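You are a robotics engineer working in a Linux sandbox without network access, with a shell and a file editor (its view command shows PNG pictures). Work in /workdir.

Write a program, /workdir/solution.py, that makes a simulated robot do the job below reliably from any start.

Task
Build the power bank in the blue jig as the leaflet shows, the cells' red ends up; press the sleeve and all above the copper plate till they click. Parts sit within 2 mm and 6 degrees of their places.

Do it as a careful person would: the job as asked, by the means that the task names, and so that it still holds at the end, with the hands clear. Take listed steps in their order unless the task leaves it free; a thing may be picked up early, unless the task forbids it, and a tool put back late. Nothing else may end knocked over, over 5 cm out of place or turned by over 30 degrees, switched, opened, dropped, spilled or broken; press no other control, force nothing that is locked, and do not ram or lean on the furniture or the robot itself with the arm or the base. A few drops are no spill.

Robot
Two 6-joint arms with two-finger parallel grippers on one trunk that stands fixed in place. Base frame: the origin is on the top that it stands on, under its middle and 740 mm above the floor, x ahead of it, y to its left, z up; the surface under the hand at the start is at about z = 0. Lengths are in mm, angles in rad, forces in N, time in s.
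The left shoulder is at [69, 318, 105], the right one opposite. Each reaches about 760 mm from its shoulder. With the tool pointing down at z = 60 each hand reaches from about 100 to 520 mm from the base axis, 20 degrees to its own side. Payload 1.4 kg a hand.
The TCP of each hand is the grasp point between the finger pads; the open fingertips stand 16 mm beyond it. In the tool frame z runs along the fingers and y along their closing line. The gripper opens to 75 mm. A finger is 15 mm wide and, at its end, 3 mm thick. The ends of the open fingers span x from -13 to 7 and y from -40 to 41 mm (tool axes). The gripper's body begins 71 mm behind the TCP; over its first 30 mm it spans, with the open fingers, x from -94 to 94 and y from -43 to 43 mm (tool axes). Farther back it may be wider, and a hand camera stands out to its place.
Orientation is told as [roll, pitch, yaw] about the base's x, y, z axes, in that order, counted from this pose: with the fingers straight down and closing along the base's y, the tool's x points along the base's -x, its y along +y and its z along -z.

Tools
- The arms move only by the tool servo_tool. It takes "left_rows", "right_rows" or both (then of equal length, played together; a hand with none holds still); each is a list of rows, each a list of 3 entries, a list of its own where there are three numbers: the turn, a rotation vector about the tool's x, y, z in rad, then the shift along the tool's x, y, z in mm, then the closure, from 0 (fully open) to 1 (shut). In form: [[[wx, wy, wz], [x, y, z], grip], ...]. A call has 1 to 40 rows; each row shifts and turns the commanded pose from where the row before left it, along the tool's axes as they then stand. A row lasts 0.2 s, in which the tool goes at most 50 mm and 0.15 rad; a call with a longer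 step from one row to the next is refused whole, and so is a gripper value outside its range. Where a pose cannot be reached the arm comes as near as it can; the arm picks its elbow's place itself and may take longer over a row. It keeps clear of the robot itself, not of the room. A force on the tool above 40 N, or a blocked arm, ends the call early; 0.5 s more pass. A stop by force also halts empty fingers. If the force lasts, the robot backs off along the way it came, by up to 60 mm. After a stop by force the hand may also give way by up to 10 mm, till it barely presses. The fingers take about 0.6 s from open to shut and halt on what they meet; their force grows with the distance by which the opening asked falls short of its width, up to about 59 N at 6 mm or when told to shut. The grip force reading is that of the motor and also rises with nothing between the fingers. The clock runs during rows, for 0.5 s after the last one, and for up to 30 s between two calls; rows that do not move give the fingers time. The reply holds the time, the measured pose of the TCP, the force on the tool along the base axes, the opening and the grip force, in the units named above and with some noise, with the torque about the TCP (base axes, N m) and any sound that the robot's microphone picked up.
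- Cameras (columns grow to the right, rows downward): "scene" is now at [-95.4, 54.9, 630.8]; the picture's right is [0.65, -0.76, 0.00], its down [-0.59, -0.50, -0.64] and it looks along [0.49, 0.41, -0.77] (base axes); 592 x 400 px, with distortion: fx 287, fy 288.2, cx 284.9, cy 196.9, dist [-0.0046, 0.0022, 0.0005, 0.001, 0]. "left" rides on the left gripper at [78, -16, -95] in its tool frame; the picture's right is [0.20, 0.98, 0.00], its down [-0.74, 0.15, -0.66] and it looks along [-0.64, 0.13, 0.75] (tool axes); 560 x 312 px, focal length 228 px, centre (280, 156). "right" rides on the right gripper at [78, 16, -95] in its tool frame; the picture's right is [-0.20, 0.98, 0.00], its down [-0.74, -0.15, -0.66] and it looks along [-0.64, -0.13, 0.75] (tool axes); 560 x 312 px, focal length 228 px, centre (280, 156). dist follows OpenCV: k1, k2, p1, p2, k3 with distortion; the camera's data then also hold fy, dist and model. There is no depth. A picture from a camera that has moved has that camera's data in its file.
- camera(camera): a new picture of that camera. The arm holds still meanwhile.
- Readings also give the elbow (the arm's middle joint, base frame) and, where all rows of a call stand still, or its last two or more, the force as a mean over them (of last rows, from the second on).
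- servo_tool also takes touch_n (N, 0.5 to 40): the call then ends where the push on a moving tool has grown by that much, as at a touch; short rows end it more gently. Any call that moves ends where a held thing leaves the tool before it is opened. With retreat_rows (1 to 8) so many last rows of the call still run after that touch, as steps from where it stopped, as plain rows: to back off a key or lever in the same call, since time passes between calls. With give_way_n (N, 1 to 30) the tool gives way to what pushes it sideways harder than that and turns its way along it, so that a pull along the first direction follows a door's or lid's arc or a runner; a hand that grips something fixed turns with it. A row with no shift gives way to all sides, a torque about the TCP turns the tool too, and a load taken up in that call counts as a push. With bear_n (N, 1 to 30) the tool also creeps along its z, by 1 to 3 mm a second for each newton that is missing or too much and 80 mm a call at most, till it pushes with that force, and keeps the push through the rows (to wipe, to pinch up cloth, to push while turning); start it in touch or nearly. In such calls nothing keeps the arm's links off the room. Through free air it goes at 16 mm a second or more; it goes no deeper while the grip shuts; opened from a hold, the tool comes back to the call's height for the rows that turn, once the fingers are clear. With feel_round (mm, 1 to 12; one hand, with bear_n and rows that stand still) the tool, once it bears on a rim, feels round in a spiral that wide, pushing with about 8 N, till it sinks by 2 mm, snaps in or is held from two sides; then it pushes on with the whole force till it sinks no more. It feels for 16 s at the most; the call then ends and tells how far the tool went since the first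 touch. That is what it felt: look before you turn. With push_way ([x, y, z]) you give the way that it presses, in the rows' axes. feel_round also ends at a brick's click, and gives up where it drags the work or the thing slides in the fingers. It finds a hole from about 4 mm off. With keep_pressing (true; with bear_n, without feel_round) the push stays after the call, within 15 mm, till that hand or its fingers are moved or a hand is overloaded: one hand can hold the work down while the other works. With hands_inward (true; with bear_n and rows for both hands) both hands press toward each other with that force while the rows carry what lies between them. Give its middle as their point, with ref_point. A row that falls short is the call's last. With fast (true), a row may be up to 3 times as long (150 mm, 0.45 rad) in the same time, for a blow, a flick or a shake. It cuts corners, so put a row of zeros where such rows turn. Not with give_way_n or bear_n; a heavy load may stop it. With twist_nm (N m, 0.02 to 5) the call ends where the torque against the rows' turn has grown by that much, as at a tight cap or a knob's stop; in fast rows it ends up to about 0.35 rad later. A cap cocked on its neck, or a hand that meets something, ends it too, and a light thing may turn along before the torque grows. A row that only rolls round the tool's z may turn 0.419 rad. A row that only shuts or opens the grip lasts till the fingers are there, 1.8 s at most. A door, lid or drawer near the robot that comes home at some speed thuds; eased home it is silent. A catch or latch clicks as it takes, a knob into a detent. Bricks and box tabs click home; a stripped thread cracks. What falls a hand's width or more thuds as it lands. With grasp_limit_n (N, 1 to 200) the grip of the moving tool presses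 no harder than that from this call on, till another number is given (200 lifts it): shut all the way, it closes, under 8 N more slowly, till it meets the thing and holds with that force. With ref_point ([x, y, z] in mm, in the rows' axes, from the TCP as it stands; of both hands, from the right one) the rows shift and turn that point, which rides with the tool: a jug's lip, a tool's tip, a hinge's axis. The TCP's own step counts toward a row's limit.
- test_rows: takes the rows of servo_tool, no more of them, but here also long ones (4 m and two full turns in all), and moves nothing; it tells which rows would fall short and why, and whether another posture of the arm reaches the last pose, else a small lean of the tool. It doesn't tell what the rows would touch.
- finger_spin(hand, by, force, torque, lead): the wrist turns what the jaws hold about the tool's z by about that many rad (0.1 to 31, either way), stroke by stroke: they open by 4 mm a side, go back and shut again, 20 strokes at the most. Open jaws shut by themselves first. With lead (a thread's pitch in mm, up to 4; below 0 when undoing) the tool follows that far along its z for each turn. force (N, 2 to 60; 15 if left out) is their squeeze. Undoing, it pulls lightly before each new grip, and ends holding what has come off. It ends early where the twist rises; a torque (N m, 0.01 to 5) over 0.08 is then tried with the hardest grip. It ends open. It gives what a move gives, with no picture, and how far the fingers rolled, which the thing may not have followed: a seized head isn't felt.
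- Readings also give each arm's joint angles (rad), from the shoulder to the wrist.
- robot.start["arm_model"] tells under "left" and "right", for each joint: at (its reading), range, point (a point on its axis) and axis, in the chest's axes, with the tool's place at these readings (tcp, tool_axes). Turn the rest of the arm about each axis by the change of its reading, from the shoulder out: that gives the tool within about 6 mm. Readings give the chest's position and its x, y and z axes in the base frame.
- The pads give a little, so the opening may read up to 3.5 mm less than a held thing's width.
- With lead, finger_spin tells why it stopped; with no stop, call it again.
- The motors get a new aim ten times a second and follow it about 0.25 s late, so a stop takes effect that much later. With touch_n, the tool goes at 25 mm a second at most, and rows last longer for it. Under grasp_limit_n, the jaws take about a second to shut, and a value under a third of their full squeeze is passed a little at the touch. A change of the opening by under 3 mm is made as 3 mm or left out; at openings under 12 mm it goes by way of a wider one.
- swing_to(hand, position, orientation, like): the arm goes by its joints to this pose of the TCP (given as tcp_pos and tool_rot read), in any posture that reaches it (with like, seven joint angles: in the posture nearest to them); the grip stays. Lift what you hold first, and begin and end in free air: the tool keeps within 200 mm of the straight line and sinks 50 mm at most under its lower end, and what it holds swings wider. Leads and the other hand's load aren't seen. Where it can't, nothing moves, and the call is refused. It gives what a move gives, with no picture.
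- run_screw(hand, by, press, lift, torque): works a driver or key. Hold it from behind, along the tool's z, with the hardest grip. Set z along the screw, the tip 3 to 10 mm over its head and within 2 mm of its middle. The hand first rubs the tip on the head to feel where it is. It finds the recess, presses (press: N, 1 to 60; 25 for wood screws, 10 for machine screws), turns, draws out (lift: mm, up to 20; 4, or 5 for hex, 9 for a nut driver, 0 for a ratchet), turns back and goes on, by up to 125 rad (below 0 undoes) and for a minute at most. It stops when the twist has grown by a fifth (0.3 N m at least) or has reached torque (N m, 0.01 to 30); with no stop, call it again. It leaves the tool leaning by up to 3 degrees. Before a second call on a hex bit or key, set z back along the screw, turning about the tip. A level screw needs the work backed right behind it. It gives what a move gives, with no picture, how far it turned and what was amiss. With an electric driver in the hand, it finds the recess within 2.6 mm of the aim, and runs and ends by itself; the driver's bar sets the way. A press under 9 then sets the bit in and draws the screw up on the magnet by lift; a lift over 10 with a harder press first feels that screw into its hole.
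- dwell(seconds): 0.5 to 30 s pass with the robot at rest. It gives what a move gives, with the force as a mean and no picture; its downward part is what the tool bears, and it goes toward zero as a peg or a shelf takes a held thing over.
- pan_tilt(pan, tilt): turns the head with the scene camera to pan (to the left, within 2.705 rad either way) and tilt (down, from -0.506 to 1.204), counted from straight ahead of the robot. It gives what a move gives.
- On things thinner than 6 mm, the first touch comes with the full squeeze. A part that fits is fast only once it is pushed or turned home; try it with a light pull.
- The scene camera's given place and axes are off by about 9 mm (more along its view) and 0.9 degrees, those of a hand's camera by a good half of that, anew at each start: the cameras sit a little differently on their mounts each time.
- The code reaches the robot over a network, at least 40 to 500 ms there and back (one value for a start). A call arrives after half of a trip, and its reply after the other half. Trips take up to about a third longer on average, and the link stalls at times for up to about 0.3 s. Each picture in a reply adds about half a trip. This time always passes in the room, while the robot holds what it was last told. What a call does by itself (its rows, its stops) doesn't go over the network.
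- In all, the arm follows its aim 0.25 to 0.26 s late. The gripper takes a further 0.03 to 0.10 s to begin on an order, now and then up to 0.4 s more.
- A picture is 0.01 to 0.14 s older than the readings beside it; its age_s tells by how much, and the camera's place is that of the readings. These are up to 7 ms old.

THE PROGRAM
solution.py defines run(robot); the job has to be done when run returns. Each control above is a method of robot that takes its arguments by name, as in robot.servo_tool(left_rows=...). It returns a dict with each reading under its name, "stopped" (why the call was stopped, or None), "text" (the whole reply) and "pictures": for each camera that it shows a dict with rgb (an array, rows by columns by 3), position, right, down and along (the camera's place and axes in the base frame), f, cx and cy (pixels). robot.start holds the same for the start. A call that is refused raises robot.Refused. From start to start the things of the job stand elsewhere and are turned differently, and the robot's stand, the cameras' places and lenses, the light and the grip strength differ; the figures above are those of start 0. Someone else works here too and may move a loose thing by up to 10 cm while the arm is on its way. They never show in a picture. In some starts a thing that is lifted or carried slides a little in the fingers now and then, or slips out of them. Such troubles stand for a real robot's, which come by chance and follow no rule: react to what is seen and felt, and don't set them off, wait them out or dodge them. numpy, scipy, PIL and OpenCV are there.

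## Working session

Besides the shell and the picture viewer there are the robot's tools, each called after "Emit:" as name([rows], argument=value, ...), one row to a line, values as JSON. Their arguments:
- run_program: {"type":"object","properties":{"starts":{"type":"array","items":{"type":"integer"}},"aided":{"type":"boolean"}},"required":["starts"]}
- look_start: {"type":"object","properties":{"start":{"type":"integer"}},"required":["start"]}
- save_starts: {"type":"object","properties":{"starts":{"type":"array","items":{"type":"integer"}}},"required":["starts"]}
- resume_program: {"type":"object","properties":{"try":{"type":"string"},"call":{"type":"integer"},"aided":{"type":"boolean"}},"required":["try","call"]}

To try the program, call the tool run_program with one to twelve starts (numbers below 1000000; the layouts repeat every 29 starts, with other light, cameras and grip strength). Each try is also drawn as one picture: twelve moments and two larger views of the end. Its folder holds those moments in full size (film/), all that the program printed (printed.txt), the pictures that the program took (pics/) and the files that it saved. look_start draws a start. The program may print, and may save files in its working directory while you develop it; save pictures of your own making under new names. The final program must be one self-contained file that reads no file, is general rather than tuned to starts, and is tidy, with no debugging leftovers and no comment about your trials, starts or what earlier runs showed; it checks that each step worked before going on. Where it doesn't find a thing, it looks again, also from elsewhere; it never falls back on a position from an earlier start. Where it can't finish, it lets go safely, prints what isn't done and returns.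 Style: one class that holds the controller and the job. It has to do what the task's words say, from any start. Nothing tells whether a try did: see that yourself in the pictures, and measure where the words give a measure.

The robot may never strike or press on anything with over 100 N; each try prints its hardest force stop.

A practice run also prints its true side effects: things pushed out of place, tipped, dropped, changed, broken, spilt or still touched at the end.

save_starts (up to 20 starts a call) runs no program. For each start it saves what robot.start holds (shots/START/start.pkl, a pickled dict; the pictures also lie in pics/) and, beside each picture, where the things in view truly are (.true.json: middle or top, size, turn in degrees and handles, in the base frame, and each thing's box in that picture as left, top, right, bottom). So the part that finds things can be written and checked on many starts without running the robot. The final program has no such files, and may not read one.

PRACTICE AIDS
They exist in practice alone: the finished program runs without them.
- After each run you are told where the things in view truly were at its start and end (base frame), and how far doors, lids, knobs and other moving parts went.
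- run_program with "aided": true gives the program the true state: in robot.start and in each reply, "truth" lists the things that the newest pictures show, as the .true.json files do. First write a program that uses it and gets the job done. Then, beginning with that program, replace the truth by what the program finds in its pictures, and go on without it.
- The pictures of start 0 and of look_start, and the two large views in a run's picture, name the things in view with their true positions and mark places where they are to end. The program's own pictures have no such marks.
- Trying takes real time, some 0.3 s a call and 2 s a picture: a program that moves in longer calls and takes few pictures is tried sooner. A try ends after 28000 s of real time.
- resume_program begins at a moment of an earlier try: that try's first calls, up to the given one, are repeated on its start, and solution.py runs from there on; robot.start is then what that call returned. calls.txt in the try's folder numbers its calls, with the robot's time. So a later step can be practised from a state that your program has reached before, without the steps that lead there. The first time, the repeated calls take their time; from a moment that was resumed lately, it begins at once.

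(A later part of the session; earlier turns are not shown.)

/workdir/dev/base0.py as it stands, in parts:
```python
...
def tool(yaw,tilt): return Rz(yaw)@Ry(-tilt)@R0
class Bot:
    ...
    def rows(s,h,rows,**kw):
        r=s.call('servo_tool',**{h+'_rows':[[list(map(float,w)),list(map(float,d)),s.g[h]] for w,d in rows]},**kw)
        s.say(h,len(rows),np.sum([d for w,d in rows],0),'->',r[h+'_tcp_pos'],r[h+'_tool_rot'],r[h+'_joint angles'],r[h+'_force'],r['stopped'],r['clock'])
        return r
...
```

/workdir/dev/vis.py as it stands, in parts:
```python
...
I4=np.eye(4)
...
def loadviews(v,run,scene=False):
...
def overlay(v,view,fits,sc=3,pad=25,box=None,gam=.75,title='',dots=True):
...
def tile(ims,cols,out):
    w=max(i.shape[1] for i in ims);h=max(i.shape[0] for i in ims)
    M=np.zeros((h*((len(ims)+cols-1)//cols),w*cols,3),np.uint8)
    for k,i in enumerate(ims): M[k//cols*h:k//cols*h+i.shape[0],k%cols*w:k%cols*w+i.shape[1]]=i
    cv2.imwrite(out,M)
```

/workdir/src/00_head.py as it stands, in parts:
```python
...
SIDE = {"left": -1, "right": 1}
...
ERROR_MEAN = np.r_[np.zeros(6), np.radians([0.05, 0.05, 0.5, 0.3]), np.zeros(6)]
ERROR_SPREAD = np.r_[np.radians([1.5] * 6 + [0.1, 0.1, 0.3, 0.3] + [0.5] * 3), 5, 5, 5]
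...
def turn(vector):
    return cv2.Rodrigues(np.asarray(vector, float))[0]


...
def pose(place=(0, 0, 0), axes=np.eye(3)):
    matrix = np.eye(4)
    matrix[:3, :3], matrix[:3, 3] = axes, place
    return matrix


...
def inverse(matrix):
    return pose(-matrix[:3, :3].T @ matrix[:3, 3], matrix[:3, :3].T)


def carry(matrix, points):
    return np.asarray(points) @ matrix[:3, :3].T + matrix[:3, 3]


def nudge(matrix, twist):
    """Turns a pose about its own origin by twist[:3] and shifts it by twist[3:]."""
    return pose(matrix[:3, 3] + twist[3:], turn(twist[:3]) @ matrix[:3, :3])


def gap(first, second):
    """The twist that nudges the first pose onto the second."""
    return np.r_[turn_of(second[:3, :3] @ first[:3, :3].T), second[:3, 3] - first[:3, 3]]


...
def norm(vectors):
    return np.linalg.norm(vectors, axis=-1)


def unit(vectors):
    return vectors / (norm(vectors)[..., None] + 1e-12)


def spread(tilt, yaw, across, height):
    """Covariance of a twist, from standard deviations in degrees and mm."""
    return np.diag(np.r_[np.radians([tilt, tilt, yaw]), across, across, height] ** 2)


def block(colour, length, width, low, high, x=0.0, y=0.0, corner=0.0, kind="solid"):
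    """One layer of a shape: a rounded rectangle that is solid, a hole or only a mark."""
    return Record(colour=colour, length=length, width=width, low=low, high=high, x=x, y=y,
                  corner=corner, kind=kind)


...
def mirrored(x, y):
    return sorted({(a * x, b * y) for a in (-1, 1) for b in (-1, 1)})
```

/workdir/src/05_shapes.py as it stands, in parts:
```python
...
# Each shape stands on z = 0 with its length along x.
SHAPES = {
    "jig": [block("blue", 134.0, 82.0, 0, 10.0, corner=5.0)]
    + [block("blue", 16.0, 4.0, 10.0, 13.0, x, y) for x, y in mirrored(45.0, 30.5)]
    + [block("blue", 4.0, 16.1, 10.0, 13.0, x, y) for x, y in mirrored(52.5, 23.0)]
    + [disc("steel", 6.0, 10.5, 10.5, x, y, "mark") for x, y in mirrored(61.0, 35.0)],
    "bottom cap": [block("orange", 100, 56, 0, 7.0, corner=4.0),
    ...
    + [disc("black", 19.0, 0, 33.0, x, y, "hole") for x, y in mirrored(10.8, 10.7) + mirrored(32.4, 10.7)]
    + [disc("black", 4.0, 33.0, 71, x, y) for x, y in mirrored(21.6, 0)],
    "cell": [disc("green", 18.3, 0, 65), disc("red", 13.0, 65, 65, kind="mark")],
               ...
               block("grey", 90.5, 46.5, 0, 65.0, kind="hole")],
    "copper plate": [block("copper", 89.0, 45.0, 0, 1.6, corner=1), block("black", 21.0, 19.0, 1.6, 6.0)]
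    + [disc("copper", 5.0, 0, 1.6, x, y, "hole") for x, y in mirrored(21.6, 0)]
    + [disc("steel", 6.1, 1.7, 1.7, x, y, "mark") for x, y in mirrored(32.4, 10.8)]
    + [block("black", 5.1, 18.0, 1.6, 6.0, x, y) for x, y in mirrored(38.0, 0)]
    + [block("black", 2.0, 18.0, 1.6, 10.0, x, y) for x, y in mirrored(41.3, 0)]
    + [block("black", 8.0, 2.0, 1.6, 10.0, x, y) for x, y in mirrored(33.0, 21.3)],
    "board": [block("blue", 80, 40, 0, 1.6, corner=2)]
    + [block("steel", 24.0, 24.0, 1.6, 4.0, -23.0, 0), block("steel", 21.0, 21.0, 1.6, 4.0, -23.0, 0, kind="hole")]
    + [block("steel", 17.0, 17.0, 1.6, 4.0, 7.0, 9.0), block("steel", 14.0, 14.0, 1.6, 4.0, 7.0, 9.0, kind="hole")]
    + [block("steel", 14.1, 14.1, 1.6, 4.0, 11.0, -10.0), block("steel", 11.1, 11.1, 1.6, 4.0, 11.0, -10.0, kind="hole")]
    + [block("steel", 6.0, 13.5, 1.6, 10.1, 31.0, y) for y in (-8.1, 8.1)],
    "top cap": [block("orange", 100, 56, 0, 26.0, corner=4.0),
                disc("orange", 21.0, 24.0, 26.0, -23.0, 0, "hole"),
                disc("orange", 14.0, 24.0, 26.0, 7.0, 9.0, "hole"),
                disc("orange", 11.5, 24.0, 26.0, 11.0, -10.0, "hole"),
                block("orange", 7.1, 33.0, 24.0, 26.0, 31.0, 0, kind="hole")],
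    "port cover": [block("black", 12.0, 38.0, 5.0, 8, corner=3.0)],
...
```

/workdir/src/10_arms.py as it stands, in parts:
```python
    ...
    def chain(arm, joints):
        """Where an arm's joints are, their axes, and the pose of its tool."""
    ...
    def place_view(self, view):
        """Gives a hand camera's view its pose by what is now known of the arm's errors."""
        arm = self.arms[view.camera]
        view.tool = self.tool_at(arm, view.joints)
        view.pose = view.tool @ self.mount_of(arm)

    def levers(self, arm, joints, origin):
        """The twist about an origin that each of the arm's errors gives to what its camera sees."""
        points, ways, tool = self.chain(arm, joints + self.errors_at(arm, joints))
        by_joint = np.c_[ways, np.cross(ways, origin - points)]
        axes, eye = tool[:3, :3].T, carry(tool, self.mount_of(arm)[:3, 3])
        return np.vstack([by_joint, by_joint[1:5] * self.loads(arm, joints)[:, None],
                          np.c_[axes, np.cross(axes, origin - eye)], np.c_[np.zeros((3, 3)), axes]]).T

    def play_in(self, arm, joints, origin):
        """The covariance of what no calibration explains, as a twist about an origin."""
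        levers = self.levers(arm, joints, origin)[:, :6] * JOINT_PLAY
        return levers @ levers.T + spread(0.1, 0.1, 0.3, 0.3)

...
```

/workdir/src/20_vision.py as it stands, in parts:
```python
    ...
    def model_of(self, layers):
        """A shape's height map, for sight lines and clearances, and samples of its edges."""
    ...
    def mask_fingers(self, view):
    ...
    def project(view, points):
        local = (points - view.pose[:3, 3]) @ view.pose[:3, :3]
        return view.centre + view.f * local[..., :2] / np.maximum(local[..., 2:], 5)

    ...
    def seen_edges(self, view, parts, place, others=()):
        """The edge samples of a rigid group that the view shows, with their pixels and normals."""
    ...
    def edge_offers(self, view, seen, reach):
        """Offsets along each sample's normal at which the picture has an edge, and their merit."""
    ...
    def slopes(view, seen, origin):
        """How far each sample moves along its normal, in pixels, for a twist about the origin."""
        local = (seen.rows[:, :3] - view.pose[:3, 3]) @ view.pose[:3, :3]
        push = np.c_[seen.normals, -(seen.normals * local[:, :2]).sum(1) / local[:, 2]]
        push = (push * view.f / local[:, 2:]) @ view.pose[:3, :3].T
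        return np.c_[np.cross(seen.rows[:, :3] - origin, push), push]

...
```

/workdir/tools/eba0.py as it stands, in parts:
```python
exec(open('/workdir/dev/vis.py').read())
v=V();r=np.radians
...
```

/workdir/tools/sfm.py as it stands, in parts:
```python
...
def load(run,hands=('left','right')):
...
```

```bash
cd /workdir && cat > tools/eba.py <<'EOF'
"""edge bundle adjustment: eba.py data.pkl [write] [truth] [extra]"""
exec(open('/workdir/dev/vis.py').read())
import re,scipy.sparse as sp
runs,errs,things,pairs=pickle.load(open(sys.argv[1],'rb'))[:4];opt=sys.argv[2:]
text=open('/workdir/src/05_shapes.py').read();head,body=text.split('SHAPES = {\n');body,tail=body.split('\n}\n')
chunks=re.split(r'(?m)^(?=    "[a-z ]+": )',body)[1:];C={};P=[];val=[]
only=[o[5:].split(',') for o in opt if o.startswith('only=')]
for c in chunks:
    name=c.split('"')[1]
    if not any(t.name==name for t in things) or (only and name not in only[0]): C[name]=c;continue
    def sub(m):
        k=(name,m.group(0))
        if k not in P: P.append(k);val.append(float(m.group(0)))
        return '_p[%d]'%P.index(k)
    C[name]=re.sub(r'\d+\.\d+',sub,c)
val=np.array(val);val0=val.copy()
def layers(name,val): return eval('{'+C[name]+'}',dict(globals(),_p=val))[name]
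def vec(L): return np.array([[k.length,k.width,k.low,k.high,k.x,k.y,k.corner] for k in L],float)
D={n:np.array([vec(layers(n,val+np.eye(len(val))[i]))-vec(layers(n,val)) for i in range(len(val))]) for n in C}
v=V();W={w.name:w for r in runs for w in loadviews(v,r)}
for h in errs: v.arms[h].errors=errs[h]
names=sorted({n for n,_ in pairs});dl={n:np.zeros(6) for n in names}
for n in names: v.place_view(W[n]);v.mask_fingers(W[n])
NV=len(names);oV=32;oT=oV+6*NV;oP=oT+4*len(things);oX=oP+len(val);N=oX+2*7;ext=np.zeros((2,7));t0=[t.pose.copy() for t in things]
H_=list(SIDE)
def setview(w):
    v.place_view(w);e=ext[H_.index(w.camera)];_,ways,_=v.chain(v.arms[w.camera],w.joints);pts=v.chain(v.arms[w.camera],w.joints)[0]
    w.ed=np.c_[np.eye(3),unit(pts[2]-pts[1]),unit(pts[3]-pts[2]),unit(pts[4]-pts[3])]
    w.pose[:3,3]+=w.ed@e[:6];w.f=228.3*(1+e[6])
    w.o=w.tool[:3,3].copy();d=dl[w.name];w.pose=pose(w.o+d[3:],turn(d[:3]))@pose(-w.o)@w.pose
for it,width in enumerate([2,1.5,1,1,.7,.7,.5,.5] if 'quick' not in opt else [1,.7,.5,.5]):
    for n in C: SHAPES[n]=layers(n,val);v.models[n]=v.model_of(SHAPES[n])
    for n in names: setview(W[n])
    Hs=np.zeros((N,N));g=np.zeros(N);res=[];fits={}
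    for n,ti in pairs:
        w=W[n];t=things[ti];arm=v.arms[w.camera];hi=H_.index(w.camera)
        seen=v.seen_edges(w,[(t.name,I4)],t.pose,[(o.name,o.pose) for o in things if o is not t and getattr(o,'run',n[:3])==n[:3] and (n,things.index(o)) in pairs] if 0 else [(things[k].name,things[k].pose) for m,k in pairs if m==n and k!=ti])
        if len(seen.rows)<6: continue
        off,mer=v.edge_offers(w,seen,np.ceil(2*width+1));pull=mer*np.exp(-.5*(off/width)**2);b=np.arange(len(pull)),pull.argmax(1);off,pull=off[b],pull[b]
        fits[n,ti]=Record(seen=seen,pull=pull,count=len(pull))
        So=v.slopes(w,seen,t.pose[:3,3]);Sv=-v.slopes(w,seen,w.o)
        L=vec(SHAPES[t.name]);li=seen.rows[:,11].astype(int);p=carry(inverse(t.pose),seen.rows[:,:3]);l=L[li];q=p[:,:2]-l[:,4:6]
        rad=np.minimum(l[:,6],l[:,:2].min(1)/2);inner=l[:,:2]/2-rad[:,None];nn=unit(q-np.clip(q,-inner,inner));sg=np.sign(q)
        push=So[:,3:]@t.pose[:3,:3];hi_=np.abs(p[:,2]-l[:,3])<1e-6;lo_=(np.abs(p[:,2]-l[:,2])<1e-6)&~hi_
        Jl=np.c_[push[:,:2]*sg/2,push[:,2]*lo_,push[:,2]*hi_,push[:,:2],(push[:,:2]*(nn-sg)).sum(1)*(rad>0)]
        Jp=np.einsum('nk,pnk->np',Jl,D[t.name][:,li])
        Jf=((seen.pixels-w.centre)*seen.normals).sum(1)
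        J=np.c_[Sv@v.levers(arm,w.joints,w.o),Sv,So[:,2:],Jp,Sv[:,3:]@w.ed,Jf]
        cols=np.r_[16*hi+np.arange(16),oV+6*names.index(n)+np.arange(6),oT+4*ti+np.arange(4),oP+np.arange(len(val)),oX+7*hi+np.arange(7)]
        wt=pull/(.3**2*max(1,len(pull)/60));Hs[np.ix_(cols,cols)]+=J.T*wt@J;g[cols]+=J.T@(wt*off);res.append(off[pull>.2])
    def prior(i,Wm,e): Hs[i:i+len(e),i:i+len(e)]+=Wm;g[i:i+len(e)]+=Wm@e
    for k,a in enumerate(v.arms.values()):
        prior(16*k,np.diag(ERROR_SPREAD**-2.),ERROR_MEAN-a.errors);prior(oX+7*k,np.diag((np.array([3]*6+[.01])*(1 if 'extra' in opt else 1e-4))**-2.),-ext[k])
    for k,n in enumerate(names): prior(oV+6*k,np.linalg.inv(v.play_in(v.arms[W[n].camera],W[n].joints,W[n].o)),-dl[n])
    for k,t in enumerate(things):
        e=gap(t.pose,t0[k])[2:];sd=np.array([.3,30,30,getattr(t,'zsd',.1)])
        if 'truth' in opt and getattr(t,'truth',None) is not None: e[1:3]=np.array(t.truth)-t.pose[:2,3];sd[1:3]=.35
        prior(oT+4*k,np.diag(sd**-2.),e)
    prior(oP,np.eye(len(val))/1.5**2,val0-val)
    Ci=np.linalg.inv(Hs);d=Ci@g
    for k,a in enumerate(v.arms.values()): a.errors=a.errors+d[16*k:][:16]
    for k,n in enumerate(names): dl[n]+=d[oV+6*k:][:6]
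    for k,t in enumerate(things): t.pose=nudge(t.pose,np.r_[0,0,d[oT+4*k:][:4]])
    val+=d[oP:oX];ext+=d[oX:].reshape(2,7);res=np.concatenate(res)
    A=np.array(list(dl.values()))
print('n',len(res),'rms',res.std().round(3),'dl',np.degrees(A[:,:3].std(0)),A[:,3:].std(0))
for k,a in enumerate(v.arms.values()): print(np.degrees(a.errors[:13]),a.errors[13:],ext[k][:6],(ext[k][6]*100).round(2))
print(' '.join('%s%s'%(t.name[:6],np.r_[t.pose[:3,3]-np.r_[t.truth if getattr(t,'truth',None) is not None else (0,0),0]].round(1)) for t in things))
sd=np.diag(Ci)[oP:oX]**.5
for n in C:
    if any(k[0]==n for k in P): print(n,' '.join('%s>%.2f%s'%(k[1],val[i],'?' if sd[i]>.3 else '') for i,k in enumerate(P) if k[0]==n))
if 'write' in opt:
    out=''
    for n in C:
        used={}
        def sub(m):
            i=int(m.group(1))
            if i not in used:
                x=round(val[i],2)
                while x in used.values(): x=round(x+.01,2)
                used[i]=x
            return '%.2f'%abs(used[i]) if used[i]>=0 else '0'
        out+=re.sub(r'_p\[(\d+)\]',sub,C[n])
    open('/workdir/src/05_shapes.py','w').write(head+'SHAPES = {\n'+out+'\n}\n'+tail)
    pickle.dump((runs,{h:a.errors for h,a in v.arms.items()},things,pairs),open(sys.argv[1],'wb'))
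ims={}
for (n,ti),f in fits.items():
    t=things[ti];w=W[n];ims.setdefault(t.name,[]).append((f.pull.sum()/norm(t.pose[:3,3]-w.pose[:3,3])**2,n,f))
show=[o[5:].split(',') for o in opt if o.startswith('show=')]
tile([overlay(v,W[n],[f],box=(640,450),pad=8,title=n) for name in (show[0] if show else ims) for _,n,f in sorted(ims[name],key=lambda e:-e[0])[:3 if show else 1]],3,'/workdir/view/a.png')
EOF
python3 - <<'EOF'
exec(open('/workdir/dev/vis.py').read())
runs,errs,things,pairs=pickle.load(open('/workdir/dev/eba11.pkl','rb'))
tr=[None,(281,6),None,(308,293),(405,154),(231,-173),(308,-176),(386,-180),(141,-121),(472,250),(318,94),(95,8),(124,70),(209,365),(115,-40),(298,150),(66,61)]
for t,q in zip(things,tr): t.truth=q
pairs+=[('006/%03d_left'%k,3) for k in (3,6,8,11,14,16,18,21)]+[('007/090_left',3)]
# board and cells were nudged in run 006
pairs=[(n,k) for n,k in pairs if not(things[k].name in('cell','sleeve') and n.startswith('006') and int(n[4:7])>23)]
b=Record(name='board',pose=things[7].pose.copy(),truth=None);things.append(b)
pairs=[(n,k) for n,k in pairs if not(k==7 and n.startswith('006') and int(n[4:7])>80)]
pairs+=[('006/%03d_right'%k,len(things)-1) for k in ()]
things.pop()
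pickle.dump((runs,errs,things,sorted(set(pairs))),open('/workdir/dev/eba11b.pkl','wb'))
EOF
time python3 tools/eba.py dev/eba11b.pkl
```

```text
n 77148 rms 0.295 dl [0.13 0.1  0.18] [0.7  0.55 0.62]
[-0.2  -0.13 -0.23 -0.91 -1.12 -1.81  0.18 -0.07  0.42  0.03  0.45  0.7   0.27] [-4.28 -2.66 -3.48] [ 0.  0.  0.  0.  0. -0.] -0.0
[ 0.23 -0.07  0.31 -1.61  1.99 -0.52  0.02  0.05  0.24  0.14  0.1   0.07 -0.1 ] [ 0.41  2.13 -0.89] [-0. -0.  0.  0.  0. -0.] 0.0
jig[214.5   8.6   0.4] bottom[ 5.4 -1.2  0. ] top ca[409.2  19.7  -0.3] cell f[ 7.2 -0.2  0.1] sleeve[ 5.8 -1.   0.2] spring[ 3.5 -2.5 16.5] copper[ 5.  -3.2 15.9] board[ 5.8 -3.5 16.1] indica[ 3.8 -1.6  0.1] cell[ 7.3 -1.8 -0.2] cell[ 5.3 -1.7 -0.5] cell[ 4.5 -0.8  0. ] cell[ 3.5 -0.1  0. ] cell[ 6.1 -0.  -0.1] cell[ 3.7 -1.1 -0. ] cell[ 5.6 -0.9 -0.2] cell[2.1 0.9 0. ]
jig 134.0>134.49 82.0>78.41 10.0>10.69 5.0>5.25 16.0>15.13 4.0>2.90 13.0>12.07 45.0>46.30 30.5>30.21 16.1>14.25 52.5>52.59 23.0>23.65 6.0>5.45 10.5>11.71 61.0>61.95 35.0>33.34
bottom cap 7.0>6.08 4.0>3.62 90.0>90.96? 46.0>45.75 2.5>2.18 2.0>2.56 46.1>47.22 10.4>8.72 46.2>45.94 28.0>28.64 31.0>30.88 24.0>24.74
spring plate 89.0>89.30 45.0>45.55 1.6>0.62 10.0>11.16 2.0>1.33 10.8>10.86 10.7>10.80 32.4>32.58
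cell frame 89.0>91.13 45.0>46.50 33.0>34.05 1.0>3.64 19.0>19.32 10.8>11.07 10.7>10.99 32.4>32.94 4.0>4.80 21.6>21.85
cell 18.3>17.44 13.0>13.60
sleeve 62.0>62.02 4.0>3.71 93.0>91.23 49.0>47.26 65.0>64.34 90.5>91.39 46.5>46.61
copper plate 89.0>88.89 45.0>44.57 1.6>1.54 21.0>23.92 19.0>19.81 6.0>7.09 5.0>5.65 21.6>21.63 6.1>7.00 1.7>1.41 32.4>32.44 10.8>10.80 5.1>5.49 18.0>20.03 38.0>38.02 2.0>2.41 10.0>9.05 41.3>42.90 8.0>7.88 33.0>32.18 21.3>21.61
board 1.6>0.78 24.0>23.07 4.0>2.95 23.0>24.23 21.0>21.28 17.0>16.68 7.0>6.02 9.0>8.30 14.0>14.62 14.1>13.14 11.0>11.37 10.0>10.10 11.1>10.94 6.0>6.15 13.5>13.19 10.1>8.26 31.0>30.55 8.1>8.06
top cap 26.0>24.54 4.0>4.11 21.0>21.68 24.0>25.31 23.0>25.02 14.0>14.44 7.0>5.17 9.0>8.19 11.5>11.62 11.0>11.27 10.0>9.85 7.1>7.70 33.0>30.86 31.0>30.78
indicator 20.0>20.02 15.0>14.41
real	0m11.707s
user	0m21.308s
sys	0m0.427s
```

View /workdir/view/a.png

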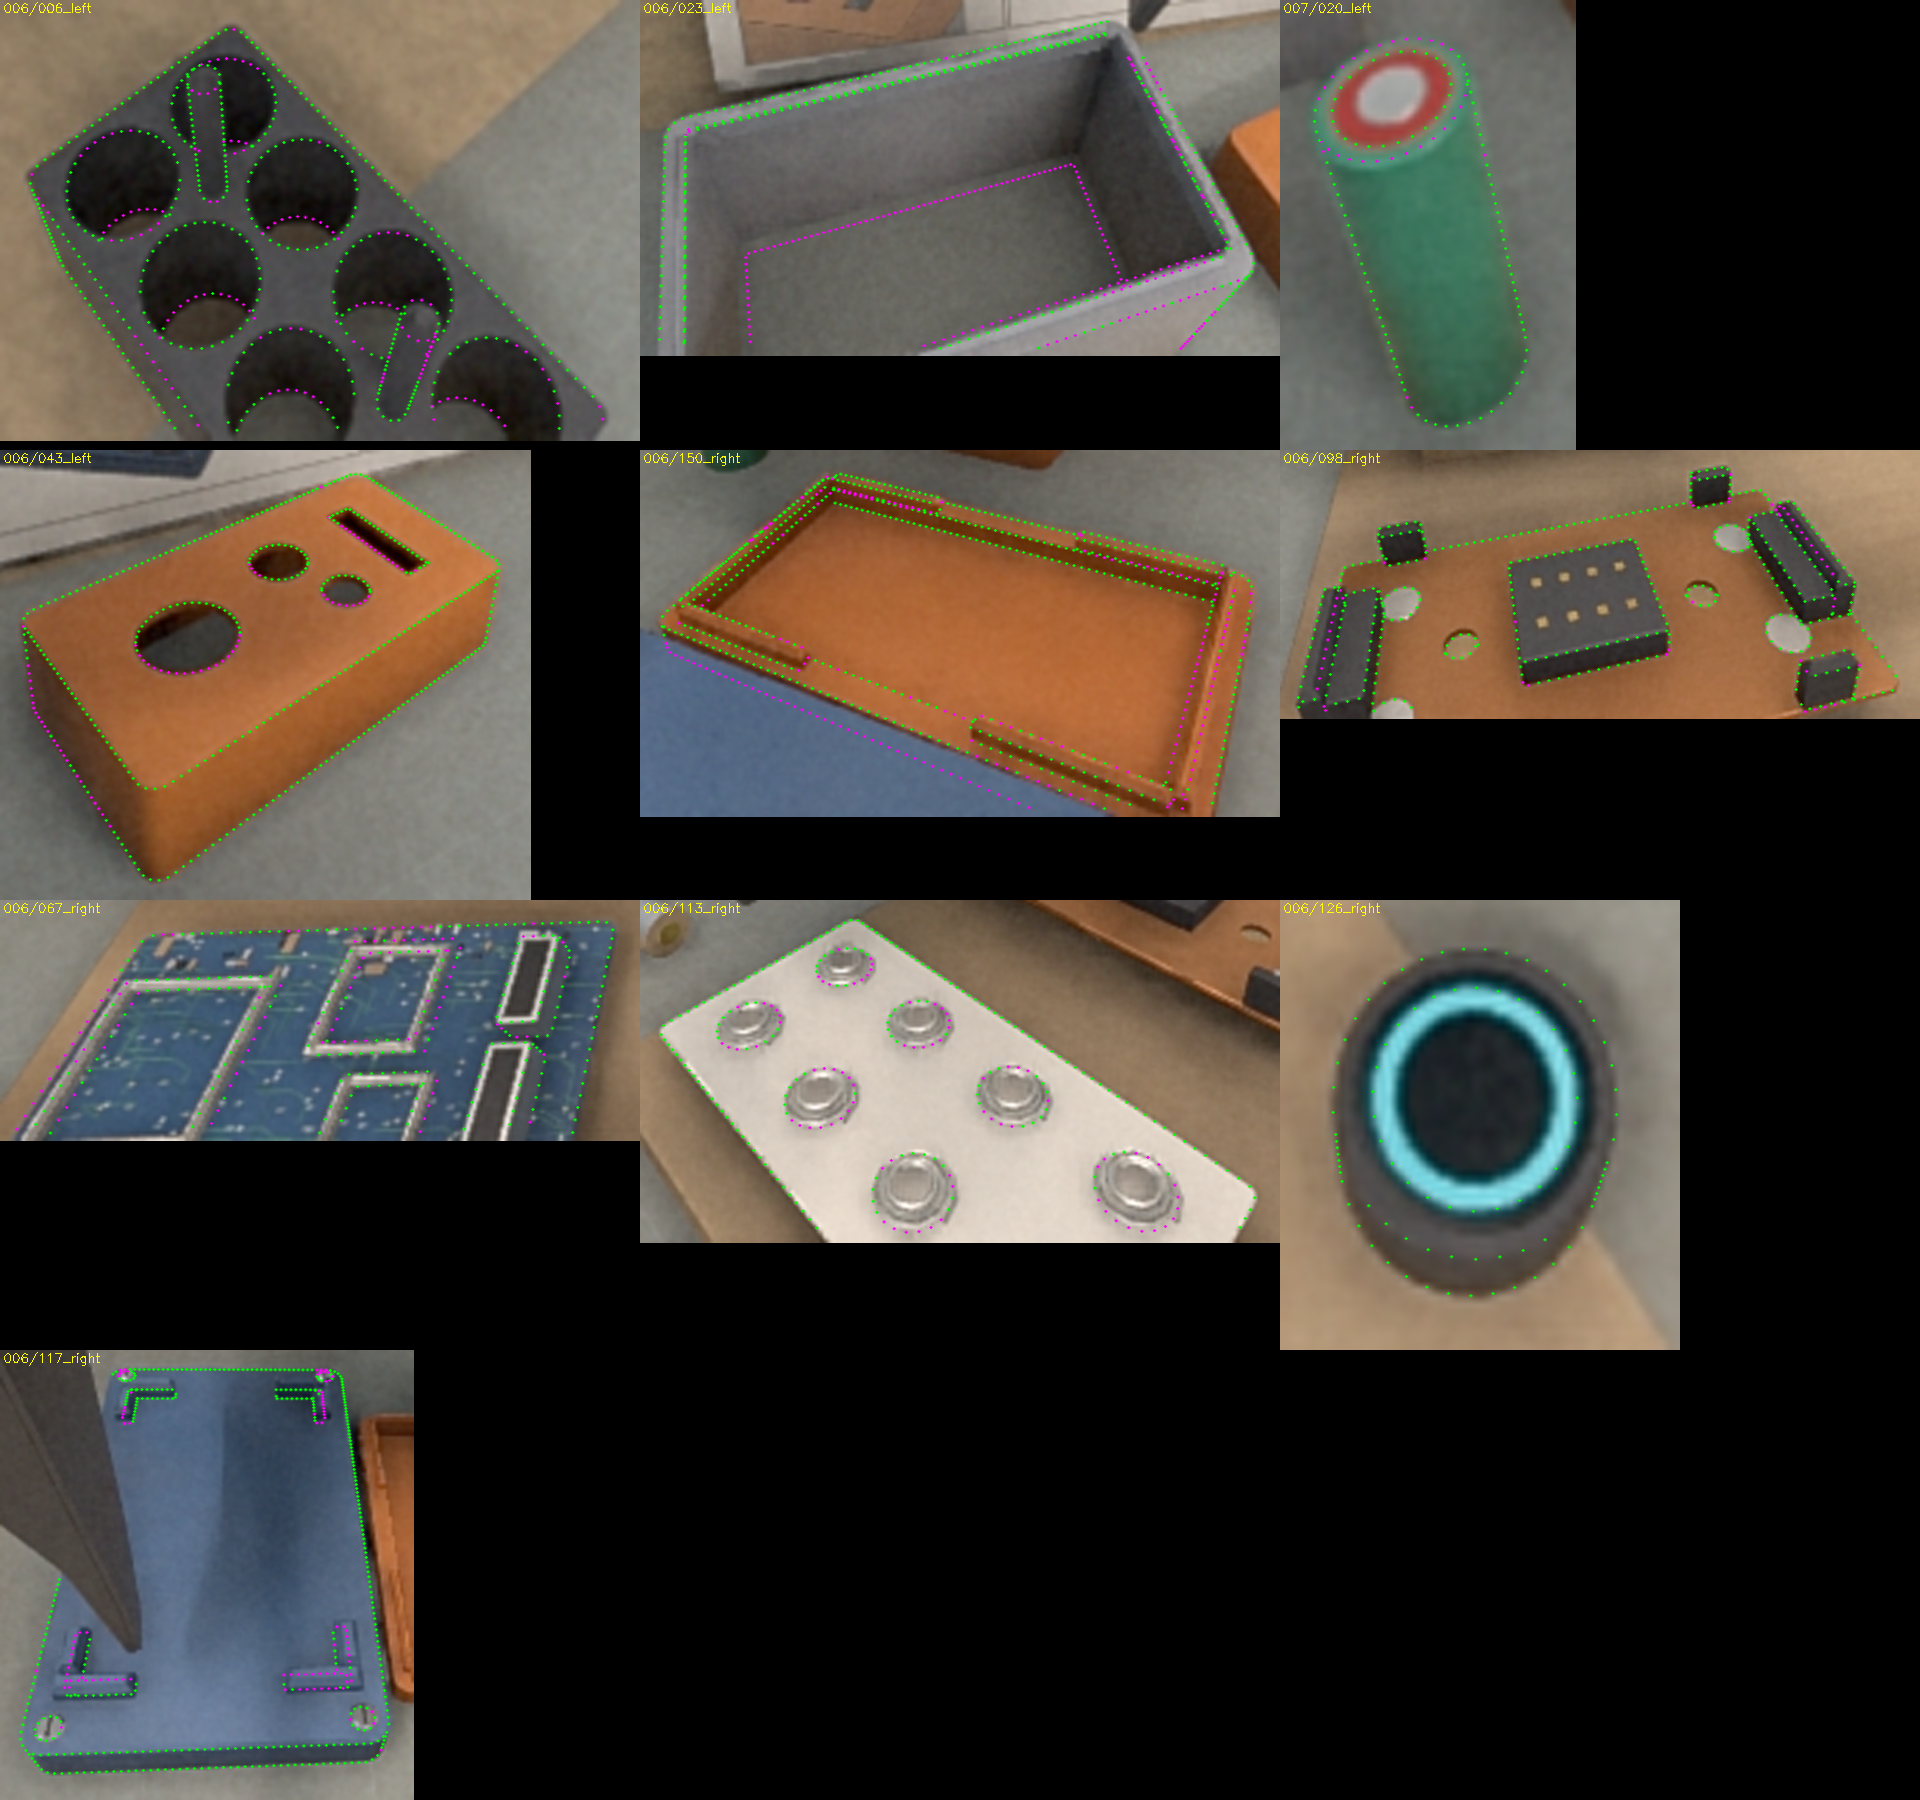

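```bash
cd /workdir && python3 tools/eba.py dev/eba11b.pkl extra | cut -c1-420| head -8;  python3 tools/eba.py dev/eba11b.pkl extra truth | cut -c1-420;python3 tools/eba.py dev/eba11b.pkl truth | cut -c1-420 | head -4
```

```text
n 77202 rms 0.296 dl [0.13 0.1  0.17] [0.58 0.53 0.57]
[-0.19 -0.15  0.07 -1.07 -1.16 -1.78  0.16 -0.1   0.39  0.17  0.43  0.7   0.26] [-3.7  -2.67  0.04] [ 0.2   1.31  0.1   1.76  1.1  -2.51] -0.16
[ 0.33 -0.71  0.53 -1.42  2.   -0.49  0.16  0.03  0.42  0.3   0.08  0.05 -0.1 ] [1.84 2.22 3.22] [-0.44 -1.48  1.75  3.6   3.17  0.21] 0.31
jig[215.2   8.9   0.4] bottom[ 6.2 -0.8 -0. ] top ca[410.1  20.2  -0.2] cell f[7.9 0.6 0.1] sleeve[ 6.7 -0.4  0.2] spring[ 4.3 -2.6 16.5] copper[ 6.  -3.2 15.9] board[ 7.1 -3.6 16. ] indica[ 4.3 -1.7  0.1] cell[ 8.3 -1.  -0.2] cell[ 6.1 -1.2 -0.4] cell[ 4.9 -0.6  0. ] cell[ 3.5 -0.1  0. ] cell[ 6.7  0.9 -0.1] cell[ 4.2 -0.9 -0. ] cell[ 6.4 -0.3 -0.2] cell[2.1 0.9 0. ]
jig 134.0>134.73 82.0>78.60 10.0>10.73 5.0>5.19 16.0>15.20 4.0>2.90 13.0>12.18 45.0>46.36 30.5>30.29 16.1>14.18 52.5>52.68 23.0>23.71 6.0>5.47 10.5>11.75 61.0>62.07 35.0>33.44
bottom cap 7.0>6.11 4.0>3.47 90.0>91.15? 46.0>45.76 2.5>2.25 2.0>2.56 46.1>47.25 10.4>8.79 46.2>46.00 28.0>28.50 31.0>30.92 24.0>24.78
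spring plate 89.0>89.51 45.0>45.63 1.6>0.69 10.0>11.20 2.0>1.36 10.8>10.89 10.7>10.82 32.4>32.67
cell frame 89.0>91.19 45.0>46.55 33.0>34.05 1.0>3.66 19.0>19.35 10.8>11.09 10.7>11.00 32.4>32.98 4.0>4.84 21.6>21.87
n 78161 rms 0.295 dl [0.13 0.1  0.18] [0.57 0.53 0.6 ]
[-0.41 -0.23  0.21 -1.09 -1.13 -1.77  0.17 -0.13  0.4   0.13  0.44  0.7   0.26] [-4.07 -2.58 -0.2 ] [-6.29  0.74 -0.13  0.82  0.61 -2.86] -0.18
[ 0.55 -0.6   0.56 -1.42  2.02 -0.47  0.12  0.02  0.43  0.28  0.08  0.03 -0.09] [1.36 2.13 2.83] [-4.45  0.01  1.39  2.16  2.23 -0.43] 0.28
jig[209.5   9.9   0.4] bottom[0.2 0.3 0.1] top ca[404.   21.7  -0.4] cell f[0.7 1.  0.1] sleeve[-0.   0.9  0.2] spring[-0.8 -0.9 16.5] copper[ 0.6 -1.2 15.9] board[ 1.3 -1.  16.1] indica[-0.7 -0.5  0.1] cell[ 0.8  0.4 -0.2] cell[-0.2 -0.  -0.6] cell[-0.2  0.1  0. ] cell[0. 0. 0.] cell[-0.3  0.3 -0. ] cell[-1. -0. -0.] cell[-0.2  0.6 -0.2] cell[0. 0. 0.]
jig 134.0>134.33 82.0>78.34 10.0>10.67 5.0>5.21 16.0>15.16 4.0>2.91 13.0>12.09 45.0>46.23 30.5>30.18 16.1>14.15 52.5>52.54 23.0>23.57 6.0>5.44 10.5>11.69 61.0>61.89 35.0>33.31
bottom cap 7.0>6.02 4.0>3.71 90.0>91.59 46.0>45.73 2.5>2.17 2.0>2.62 46.1>47.09 10.4>8.61 46.2>45.85 28.0>28.51 31.0>30.74 24.0>24.65
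spring plate 89.0>89.17 45.0>45.48 1.6>0.67 10.0>11.16 2.0>1.35 10.8>10.86 10.7>10.78 32.4>32.54
cell frame 89.0>90.78 45.0>46.32 33.0>34.07 1.0>3.55 19.0>19.26 10.8>11.03 10.7>10.96 32.4>32.86 4.0>4.80 21.6>21.78
cell 18.3>17.41 13.0>13.56
sleeve 62.0>61.94 4.0>3.91 93.0>91.09 49.0>47.20 65.0>64.25 90.5>91.26 46.5>46.56
copper plate 89.0>88.78 45.0>44.51 1.6>1.55 21.0>23.88 19.0>19.78 6.0>7.09 5.0>5.65 21.6>21.62 6.1>7.00 1.7>1.41 32.4>32.40 10.8>10.79 5.1>5.48 18.0>20.01 38.0>37.97 2.0>2.41 10.0>9.05 41.3>42.84 8.0>7.86 33.0>32.14 21.3>21.58
board 1.6>0.73 24.0>23.05 4.0>2.91 23.0>24.10 21.0>21.19 17.0>16.53 7.0>6.20 9.0>8.25 14.0>14.58 14.1>13.16 11.0>11.41 10.0>10.08 11.1>10.93 6.0>6.14 13.5>13.22 10.1>8.24 31.0>30.58 8.1>8.05
top cap 26.0>24.51 4.0>4.18 21.0>21.67 24.0>25.28 23.0>25.01 14.0>14.44 7.0>5.15 9.0>8.19 11.5>11.61 11.0>11.26 10.0>9.85 7.1>7.71 33.0>30.86 31.0>30.76
indicator 20.0>20.00 15.0>14.40
n 77039 rms 0.294 dl [0.1  0.11 0.18] [0.77 0.94 0.55]
[ 0.01 -1.55  1.48 -1.02 -1.05 -1.43  0.37 -0.34  0.77 -0.    0.44  0.59  0.23] [-4.06 -2.57 -3.33] [-0.  0. -0.  0. -0.  0.] -0.0
[ 0.79 -0.35  0.84 -1.58  1.84 -0.21  0.09 -0.06  0.26  0.1   0.25 -0.05 -0.07] [ 0.58  2.49 -1.13] [-0.  0.  0.  0.  0. -0.] 0.0
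jig[210.5  10.1   0.4] bottom[1.2 0.4 0.1] top ca[405.   21.6  -0.5] cell f[1.8 0.2 0.1] sleeve[1.  0.7 0.3] spring[ 0.1 -0.8 16.5] copper[ 1.4 -1.2 15.8] board[ 1.9 -0.6 16.2] indica[ 0.2 -0.4  0.2] cell[ 1.4 -0.1 -0.2] cell[ 0.9 -0.1 -0.6] cell[ 0.2  0.3 -0. ] cell[0. 0. 0.] cell[ 0.7 -0.5 -0.1] cell[-0.1  0.1 -0. ] cell[ 0.9  0.5 -0.2] cell[0. 0. 0.]
```

```bash
cd /workdir && sed -i 's/\[:3 if show else 1\]/[:(6 if len(show[0])<2 else 3) if show else 1]/' tools/eba.py && python3 tools/eba.py dev/eba11b.pkl "show=cell frame" | cut -c1-420| head -1; python3 -c "
import pickle,sys
exec(open('/workdir/dev/vis.py').read())
r,e,t,p=pickle.load(open('/workdir/dev/eba11b.pkl','rb'))
print([n for n,k in p if k==3])
print([n for n,k in p if k==0])"
```

```text
n 77148 rms 0.295 dl [0.13 0.1  0.18] [0.7  0.55 0.62]
['006/003_left', '006/006_left', '006/008_left', '006/011_left', '006/014_left', '006/016_left', '006/018_left', '006/021_left', '006/031_left', '007/087_left', '007/090_left']
['006/062_left', '006/103_right', '006/115_right', '006/117_right', '006/131_right', '006/133_right', '006/136_right', '006/141_right', '006/144_right', '007/074_left', '007/076_left', '007/078_left']
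```

View /workdir/view/a.png

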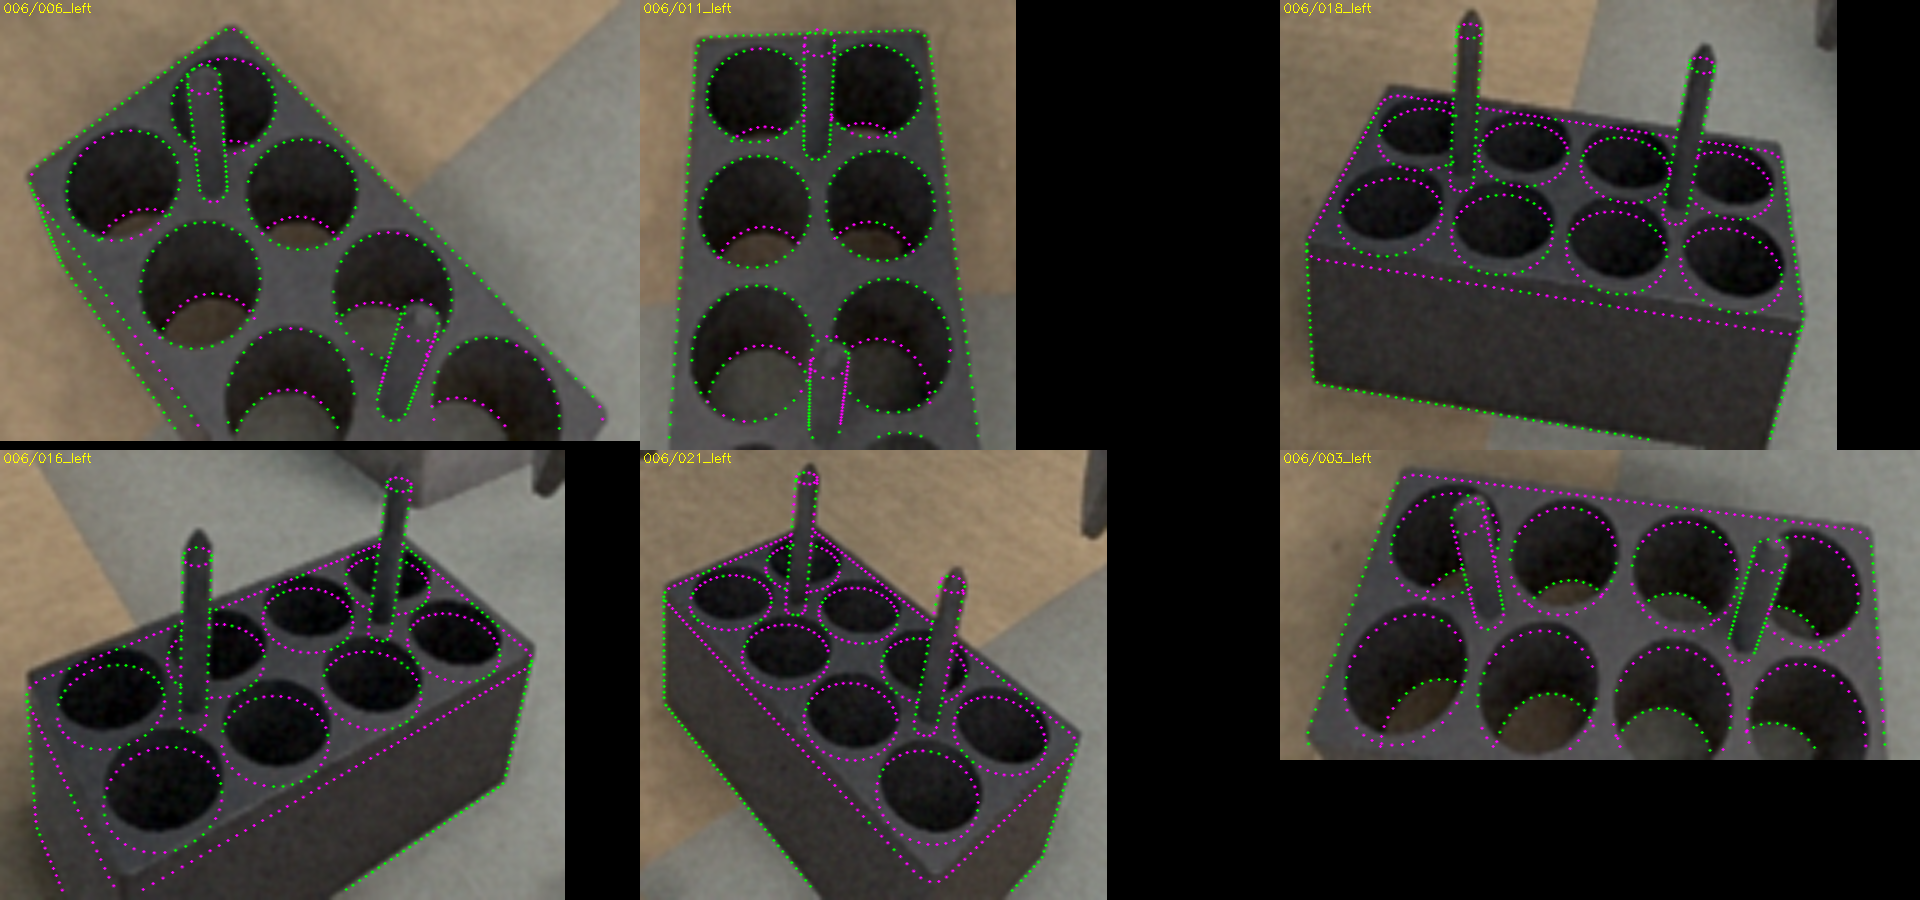

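```bash
cd /workdir && python3 - <<'EOF'
s=open('src/05_shapes.py').read()
s=s.replace('0, 33.0','0, 36.0').replace('4.0, 33.0, 71','4.6, 36.0, 72').replace('134.0, 82.0','134.0, 78.0').replace('mirrored(61.0, 35.0)','mirrored(62.0, 33.3)').replace('10.5, 10.5','11.5, 11.5')
s=s.replace('block("blue", 16.0, 4.0, 10.0, 13.0, x, y) for x, y in mirrored(45.0, 30.5)','block("blue", 16.0, 4.6, 10.0, 13.0, x, y) for x, y in mirrored(46.3, 30.7)').replace('block("blue", 4.0, 16.1, 10.0, 13.0, x, y) for x, y in mirrored(52.5, 23.0)','block("blue", 4.6, 16.1, 10.0, 13.0, x, y) for x, y in mirrored(52.7, 24.0)')
s=s.replace('24.0, 26.0','23.5, 25.0').replace('0, 26.0, corner','0, 25.0, corner').replace('21.0, 23.5, 25.0, -23.0','21.6, 23.5, 25.0, -25.1').replace('14.0, 23.5, 25.0, 7.0, 9.0','14.4, 23.5, 25.0, 5.1, 8.2').replace('7.1, 33.0','7.7, 31.1')
s=s.replace('-23.0, 0)','-25.0, 0)').replace('-23.0, 0, kind','-25.0, 0, kind').replace('4.0, 7.0, 9.0','4.0, 5.1, 8.2').replace('block("black", 21.0, 19.0, 1.6, 6.0)','block("black", 24.0, 20.0, 1.6, 7.0)').replace('5.1, 18.0, 1.6, 6.0','5.5, 20.1, 1.6, 7.0').replace('2.0, 18.0, 1.6, 10.0, x, y) for x, y in mirrored(41.3','2.0, 20.1, 1.6, 10.0, x, y) for x, y in mirrored(41.8')
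open('src/05_shapes.py','w').write(s)
s=open('tools/eba.py').read()
s=s.replace("N=oX+2*7;","N=oX+2*7+1;bias=0;")
s=s.replace("        fits[n,ti]=","""        lum=lambda k:cv2.remap(w.image,np.float32(seen.pixels+(off[:,None]+k)*seen.normals)[None],None,cv2.INTER_LINEAR)[0].mean(1)+5
        con=(lum(1.5)-lum(-1.5))/(lum(1.5)+lum(-1.5));off=off-bias*con
        fits[n,ti]=""")
s=s.replace("Sv[:,3:]@w.ed,Jf]","Sv[:,3:]@w.ed,Jf,con]").replace("oX+7*hi+np.arange(7)]","oX+7*hi+np.arange(7),N-1]").replace("ext+=d[oX:].reshape(2,7);","ext+=d[oX:-1].reshape(2,7);bias+=d[-1];")
s=s.replace("print('n',len(res),","print('bias %.2f'%bias,'n',len(res),")
s=s.replace("[2,1.5,1,1,.7,.7,.5,.5]","[2,2,1.5,1.5,1,1,1,.7,.7,.7,.5,.5,.5]")
s=s.replace("names=sorted(","""if 'repair' in opt:
    new=[];v.sightings=[]
    for n,w in W.items():
        v.place_view(w);v.mask_fingers(w)
        for k,t in enumerate(things):
            c=carry(t.pose,Z*5);d=norm(c-w.pose[:3,3]);px=v.project(w,c)
            if d>260 or not(0<px[0]<560 and 0<px[1]<330) or (c-w.pose[:3,3])@w.pose[:3,2]<40 or getattr(t,'run',n[:3])!=n[:3]: continue
            if t.name in('cell','sleeve','board') and n[:3]=='006' and int(n[4:7])>(80 if t.name=='board' else 23): continue
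            f=v.fit(w,[(t.name,I4)],t.pose,spread(.3,.5,1.5,1),[(o.name,o.pose) for o in things if o is not t and getattr(o,'run',n[:3])==n[:3]])
            if f.score>.3 and f.share>.35: new.append((n,k))
    pairs=new
names=sorted(""")
open('tools/eba.py','w').write(s)
EOF
python3 tools/eba.py dev/eba11b.pkl write | head -3; python3 tools/eba.py dev/eba11b.pkl repair write | cut -c1-420;  python3 tools/eba.py dev/eba11b.pkl extra | cut -c1-420 | head -4
```

```text
bias -0.16 n 82917 rms 0.281 dl [0.13 0.1  0.18] [0.76 0.6  0.59]
[-0.28 -0.28 -0.24 -0.91 -1.17 -1.83  0.18 -0.03  0.35  0.04  0.4   0.7   0.28] [-4.41 -2.87 -3.34] [ 0.  0.  0.  0.  0. -0.] -0.0
[ 0.18 -0.18  0.31 -1.6   1.88 -0.6   0.04  0.04  0.3   0.16  0.17  0.12 -0.11] [ 0.54  2.2  -0.68] [-0. -0.  0.  0.  0. -0.] -0.0
bias -0.15 n 46594 rms 0.303 dl [0.12 0.11 0.19] [0.62 0.55 0.53]
[-0.15 -0.32 -0.29 -0.74 -1.19 -1.67  0.17 -0.05  0.56  0.06  0.37  0.76  0.26] [-4.57 -2.86 -2.41] [ 0. -0.  0.  0.  0. -0.] -0.0
[ 0.4  -0.63  0.28 -1.17  2.09 -0.38  0.11  0.01  0.5   0.36  0.02  0.14 -0.08] [0.07 1.9  1.69] [-0.  0.  0.  0.  0. -0.] 0.0
jig[214.    8.6   0.5] bottom[ 5.1 -1.7 -0.1] top ca[409.   19.2  -0.5] cell f[ 6.6 -1.5  0.1] sleeve[ 5.1 -1.2  0.2] spring[ 3.1 -2.2 16.5] copper[ 4.3 -2.9 16. ] board[ 4.  -1.9 16.1] indica[ 3.6 -1.6  0.2] cell[ 5.8 -2.1 -0.2] cell[ 4.7 -1.9 -0.5] cell[ 3.3 -0.8  0. ] cell[ 3.5 -0.1  0. ] cell[ 5.9 -0.2 -0.1] cell[ 3.6 -0.9  0. ] cell[ 4.9 -1.2 -0.2] cell[2.1 0.9 0. ]
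jig 135.18>134.77 78.45>78.03 10.77>10.67 4.95>4.94 14.95>16.19 4.11>4.51 12.60>11.24 46.63>47.23 31.17>31.21 16.48>16.83 53.11>53.19 24.95>25.15 5.61>5.31 11.89>11.79 62.21>62.18 33.33>33.17
bottom cap 5.85>5.76 3.74>3.87 94.37>94.63 46.14>46.11 1.45>1.38 2.16>2.25 47.32>47.01 9.02>8.95 46.03>46.14 28.40>27.96 31.03>30.80 25.32>25.35
spring plate 89.36>88.84 45.53>45.25 0.51>0.52 11.38>11.05 1.20>1.48 10.86>10.78 10.79>10.77 32.57>32.37
cell frame 89.19>89.12 45.44>45.44 37.97>37.91 1.36>1.30 19.11>19.08 10.82>10.80 10.81>10.80 32.49>32.46 4.87>4.88 21.65>21.63
cell 17.51>17.43 13.63>13.70
sleeve 62.30>62.59 3.65>3.95 91.28>91.13 46.78>45.56 64.49>64.58 91.45>91.19 46.85>47.29
copper plate 89.07>88.47 44.67>44.53 1.38>1.24 23.97>23.79 19.86>19.71 7.05>6.96 5.53>5.50 21.64>21.46 6.95>6.90 1.30>1.21 32.46>32.25 10.82>10.72 5.46>5.38 20.10>19.97 38.01>37.77 2.32>2.30 9.04>8.92 43.06>42.82 8.01>7.98 32.21>32.03 21.62>21.48
board 0.94>0.25 23.04>22.94 3.13>2.50 25.02>25.25 21.37>21.30 15.94>15.85 5.17>5.02 7.97>8.03 14.38>14.38 12.82>12.92 11.25>10.95 10.15>10.05 11.19>11.28 6.07>5.14 13.11>12.78 8.29>9.10 30.58>30.68 8.05>8.00
top cap 24.68>24.86 3.91>3.69 21.90>22.09 25.37>25.57 25.03>25.19 14.70>14.96 5.20>5.06 8.21>8.29 11.80>11.97 11.30>11.15 9.86>9.91 8.00>8.16 31.06>31.36 30.83>30.81
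indicator 20.14>20.02 14.32>14.20
bias -0.13 n 46471 rms 0.303 dl [0.12 0.1  0.18] [0.56 0.55 0.5 ]
[-0.07 -0.72  0.27 -0.77 -1.15 -1.7   0.23 -0.15  0.48  0.11  0.4   0.66  0.26] [-4.13 -2.78 -0.26] [ 0.28  0.59 -0.93  1.39  2.45 -1.69] -0.3
[ 0.27 -0.75  0.21 -0.96  2.09 -0.39  0.13 -0.01  0.49  0.44  0.02  0.12 -0.08] [0.71 1.95 3.68] [-0.4  -0.52 -0.35  1.69  0.8  -0.45] 0.1
jig[214.7   8.1   0.6] bottom[ 5.8 -2.3 -0.1] top ca[409.9  18.4  -0.6] cell f[ 7.7 -1.2  0.1] sleeve[ 6.3 -1.9  0.2] spring[ 3.5 -2.8 16.5] copper[ 4.8 -3.7 16. ] board[ 4.6 -3.  16.1] indica[ 4.  -2.1  0.3] cell[ 7.3 -2.7 -0.2] cell[ 5.7 -2.6 -0.5] cell[ 3.8 -1.2  0.1] cell[ 3.5 -0.1  0. ] cell[ 7.2  0.3 -0.2] cell[ 3.6 -0.9  0. ] cell[ 6.  -1.6 -0.2] cell[2.1 0.9 0. ]
```

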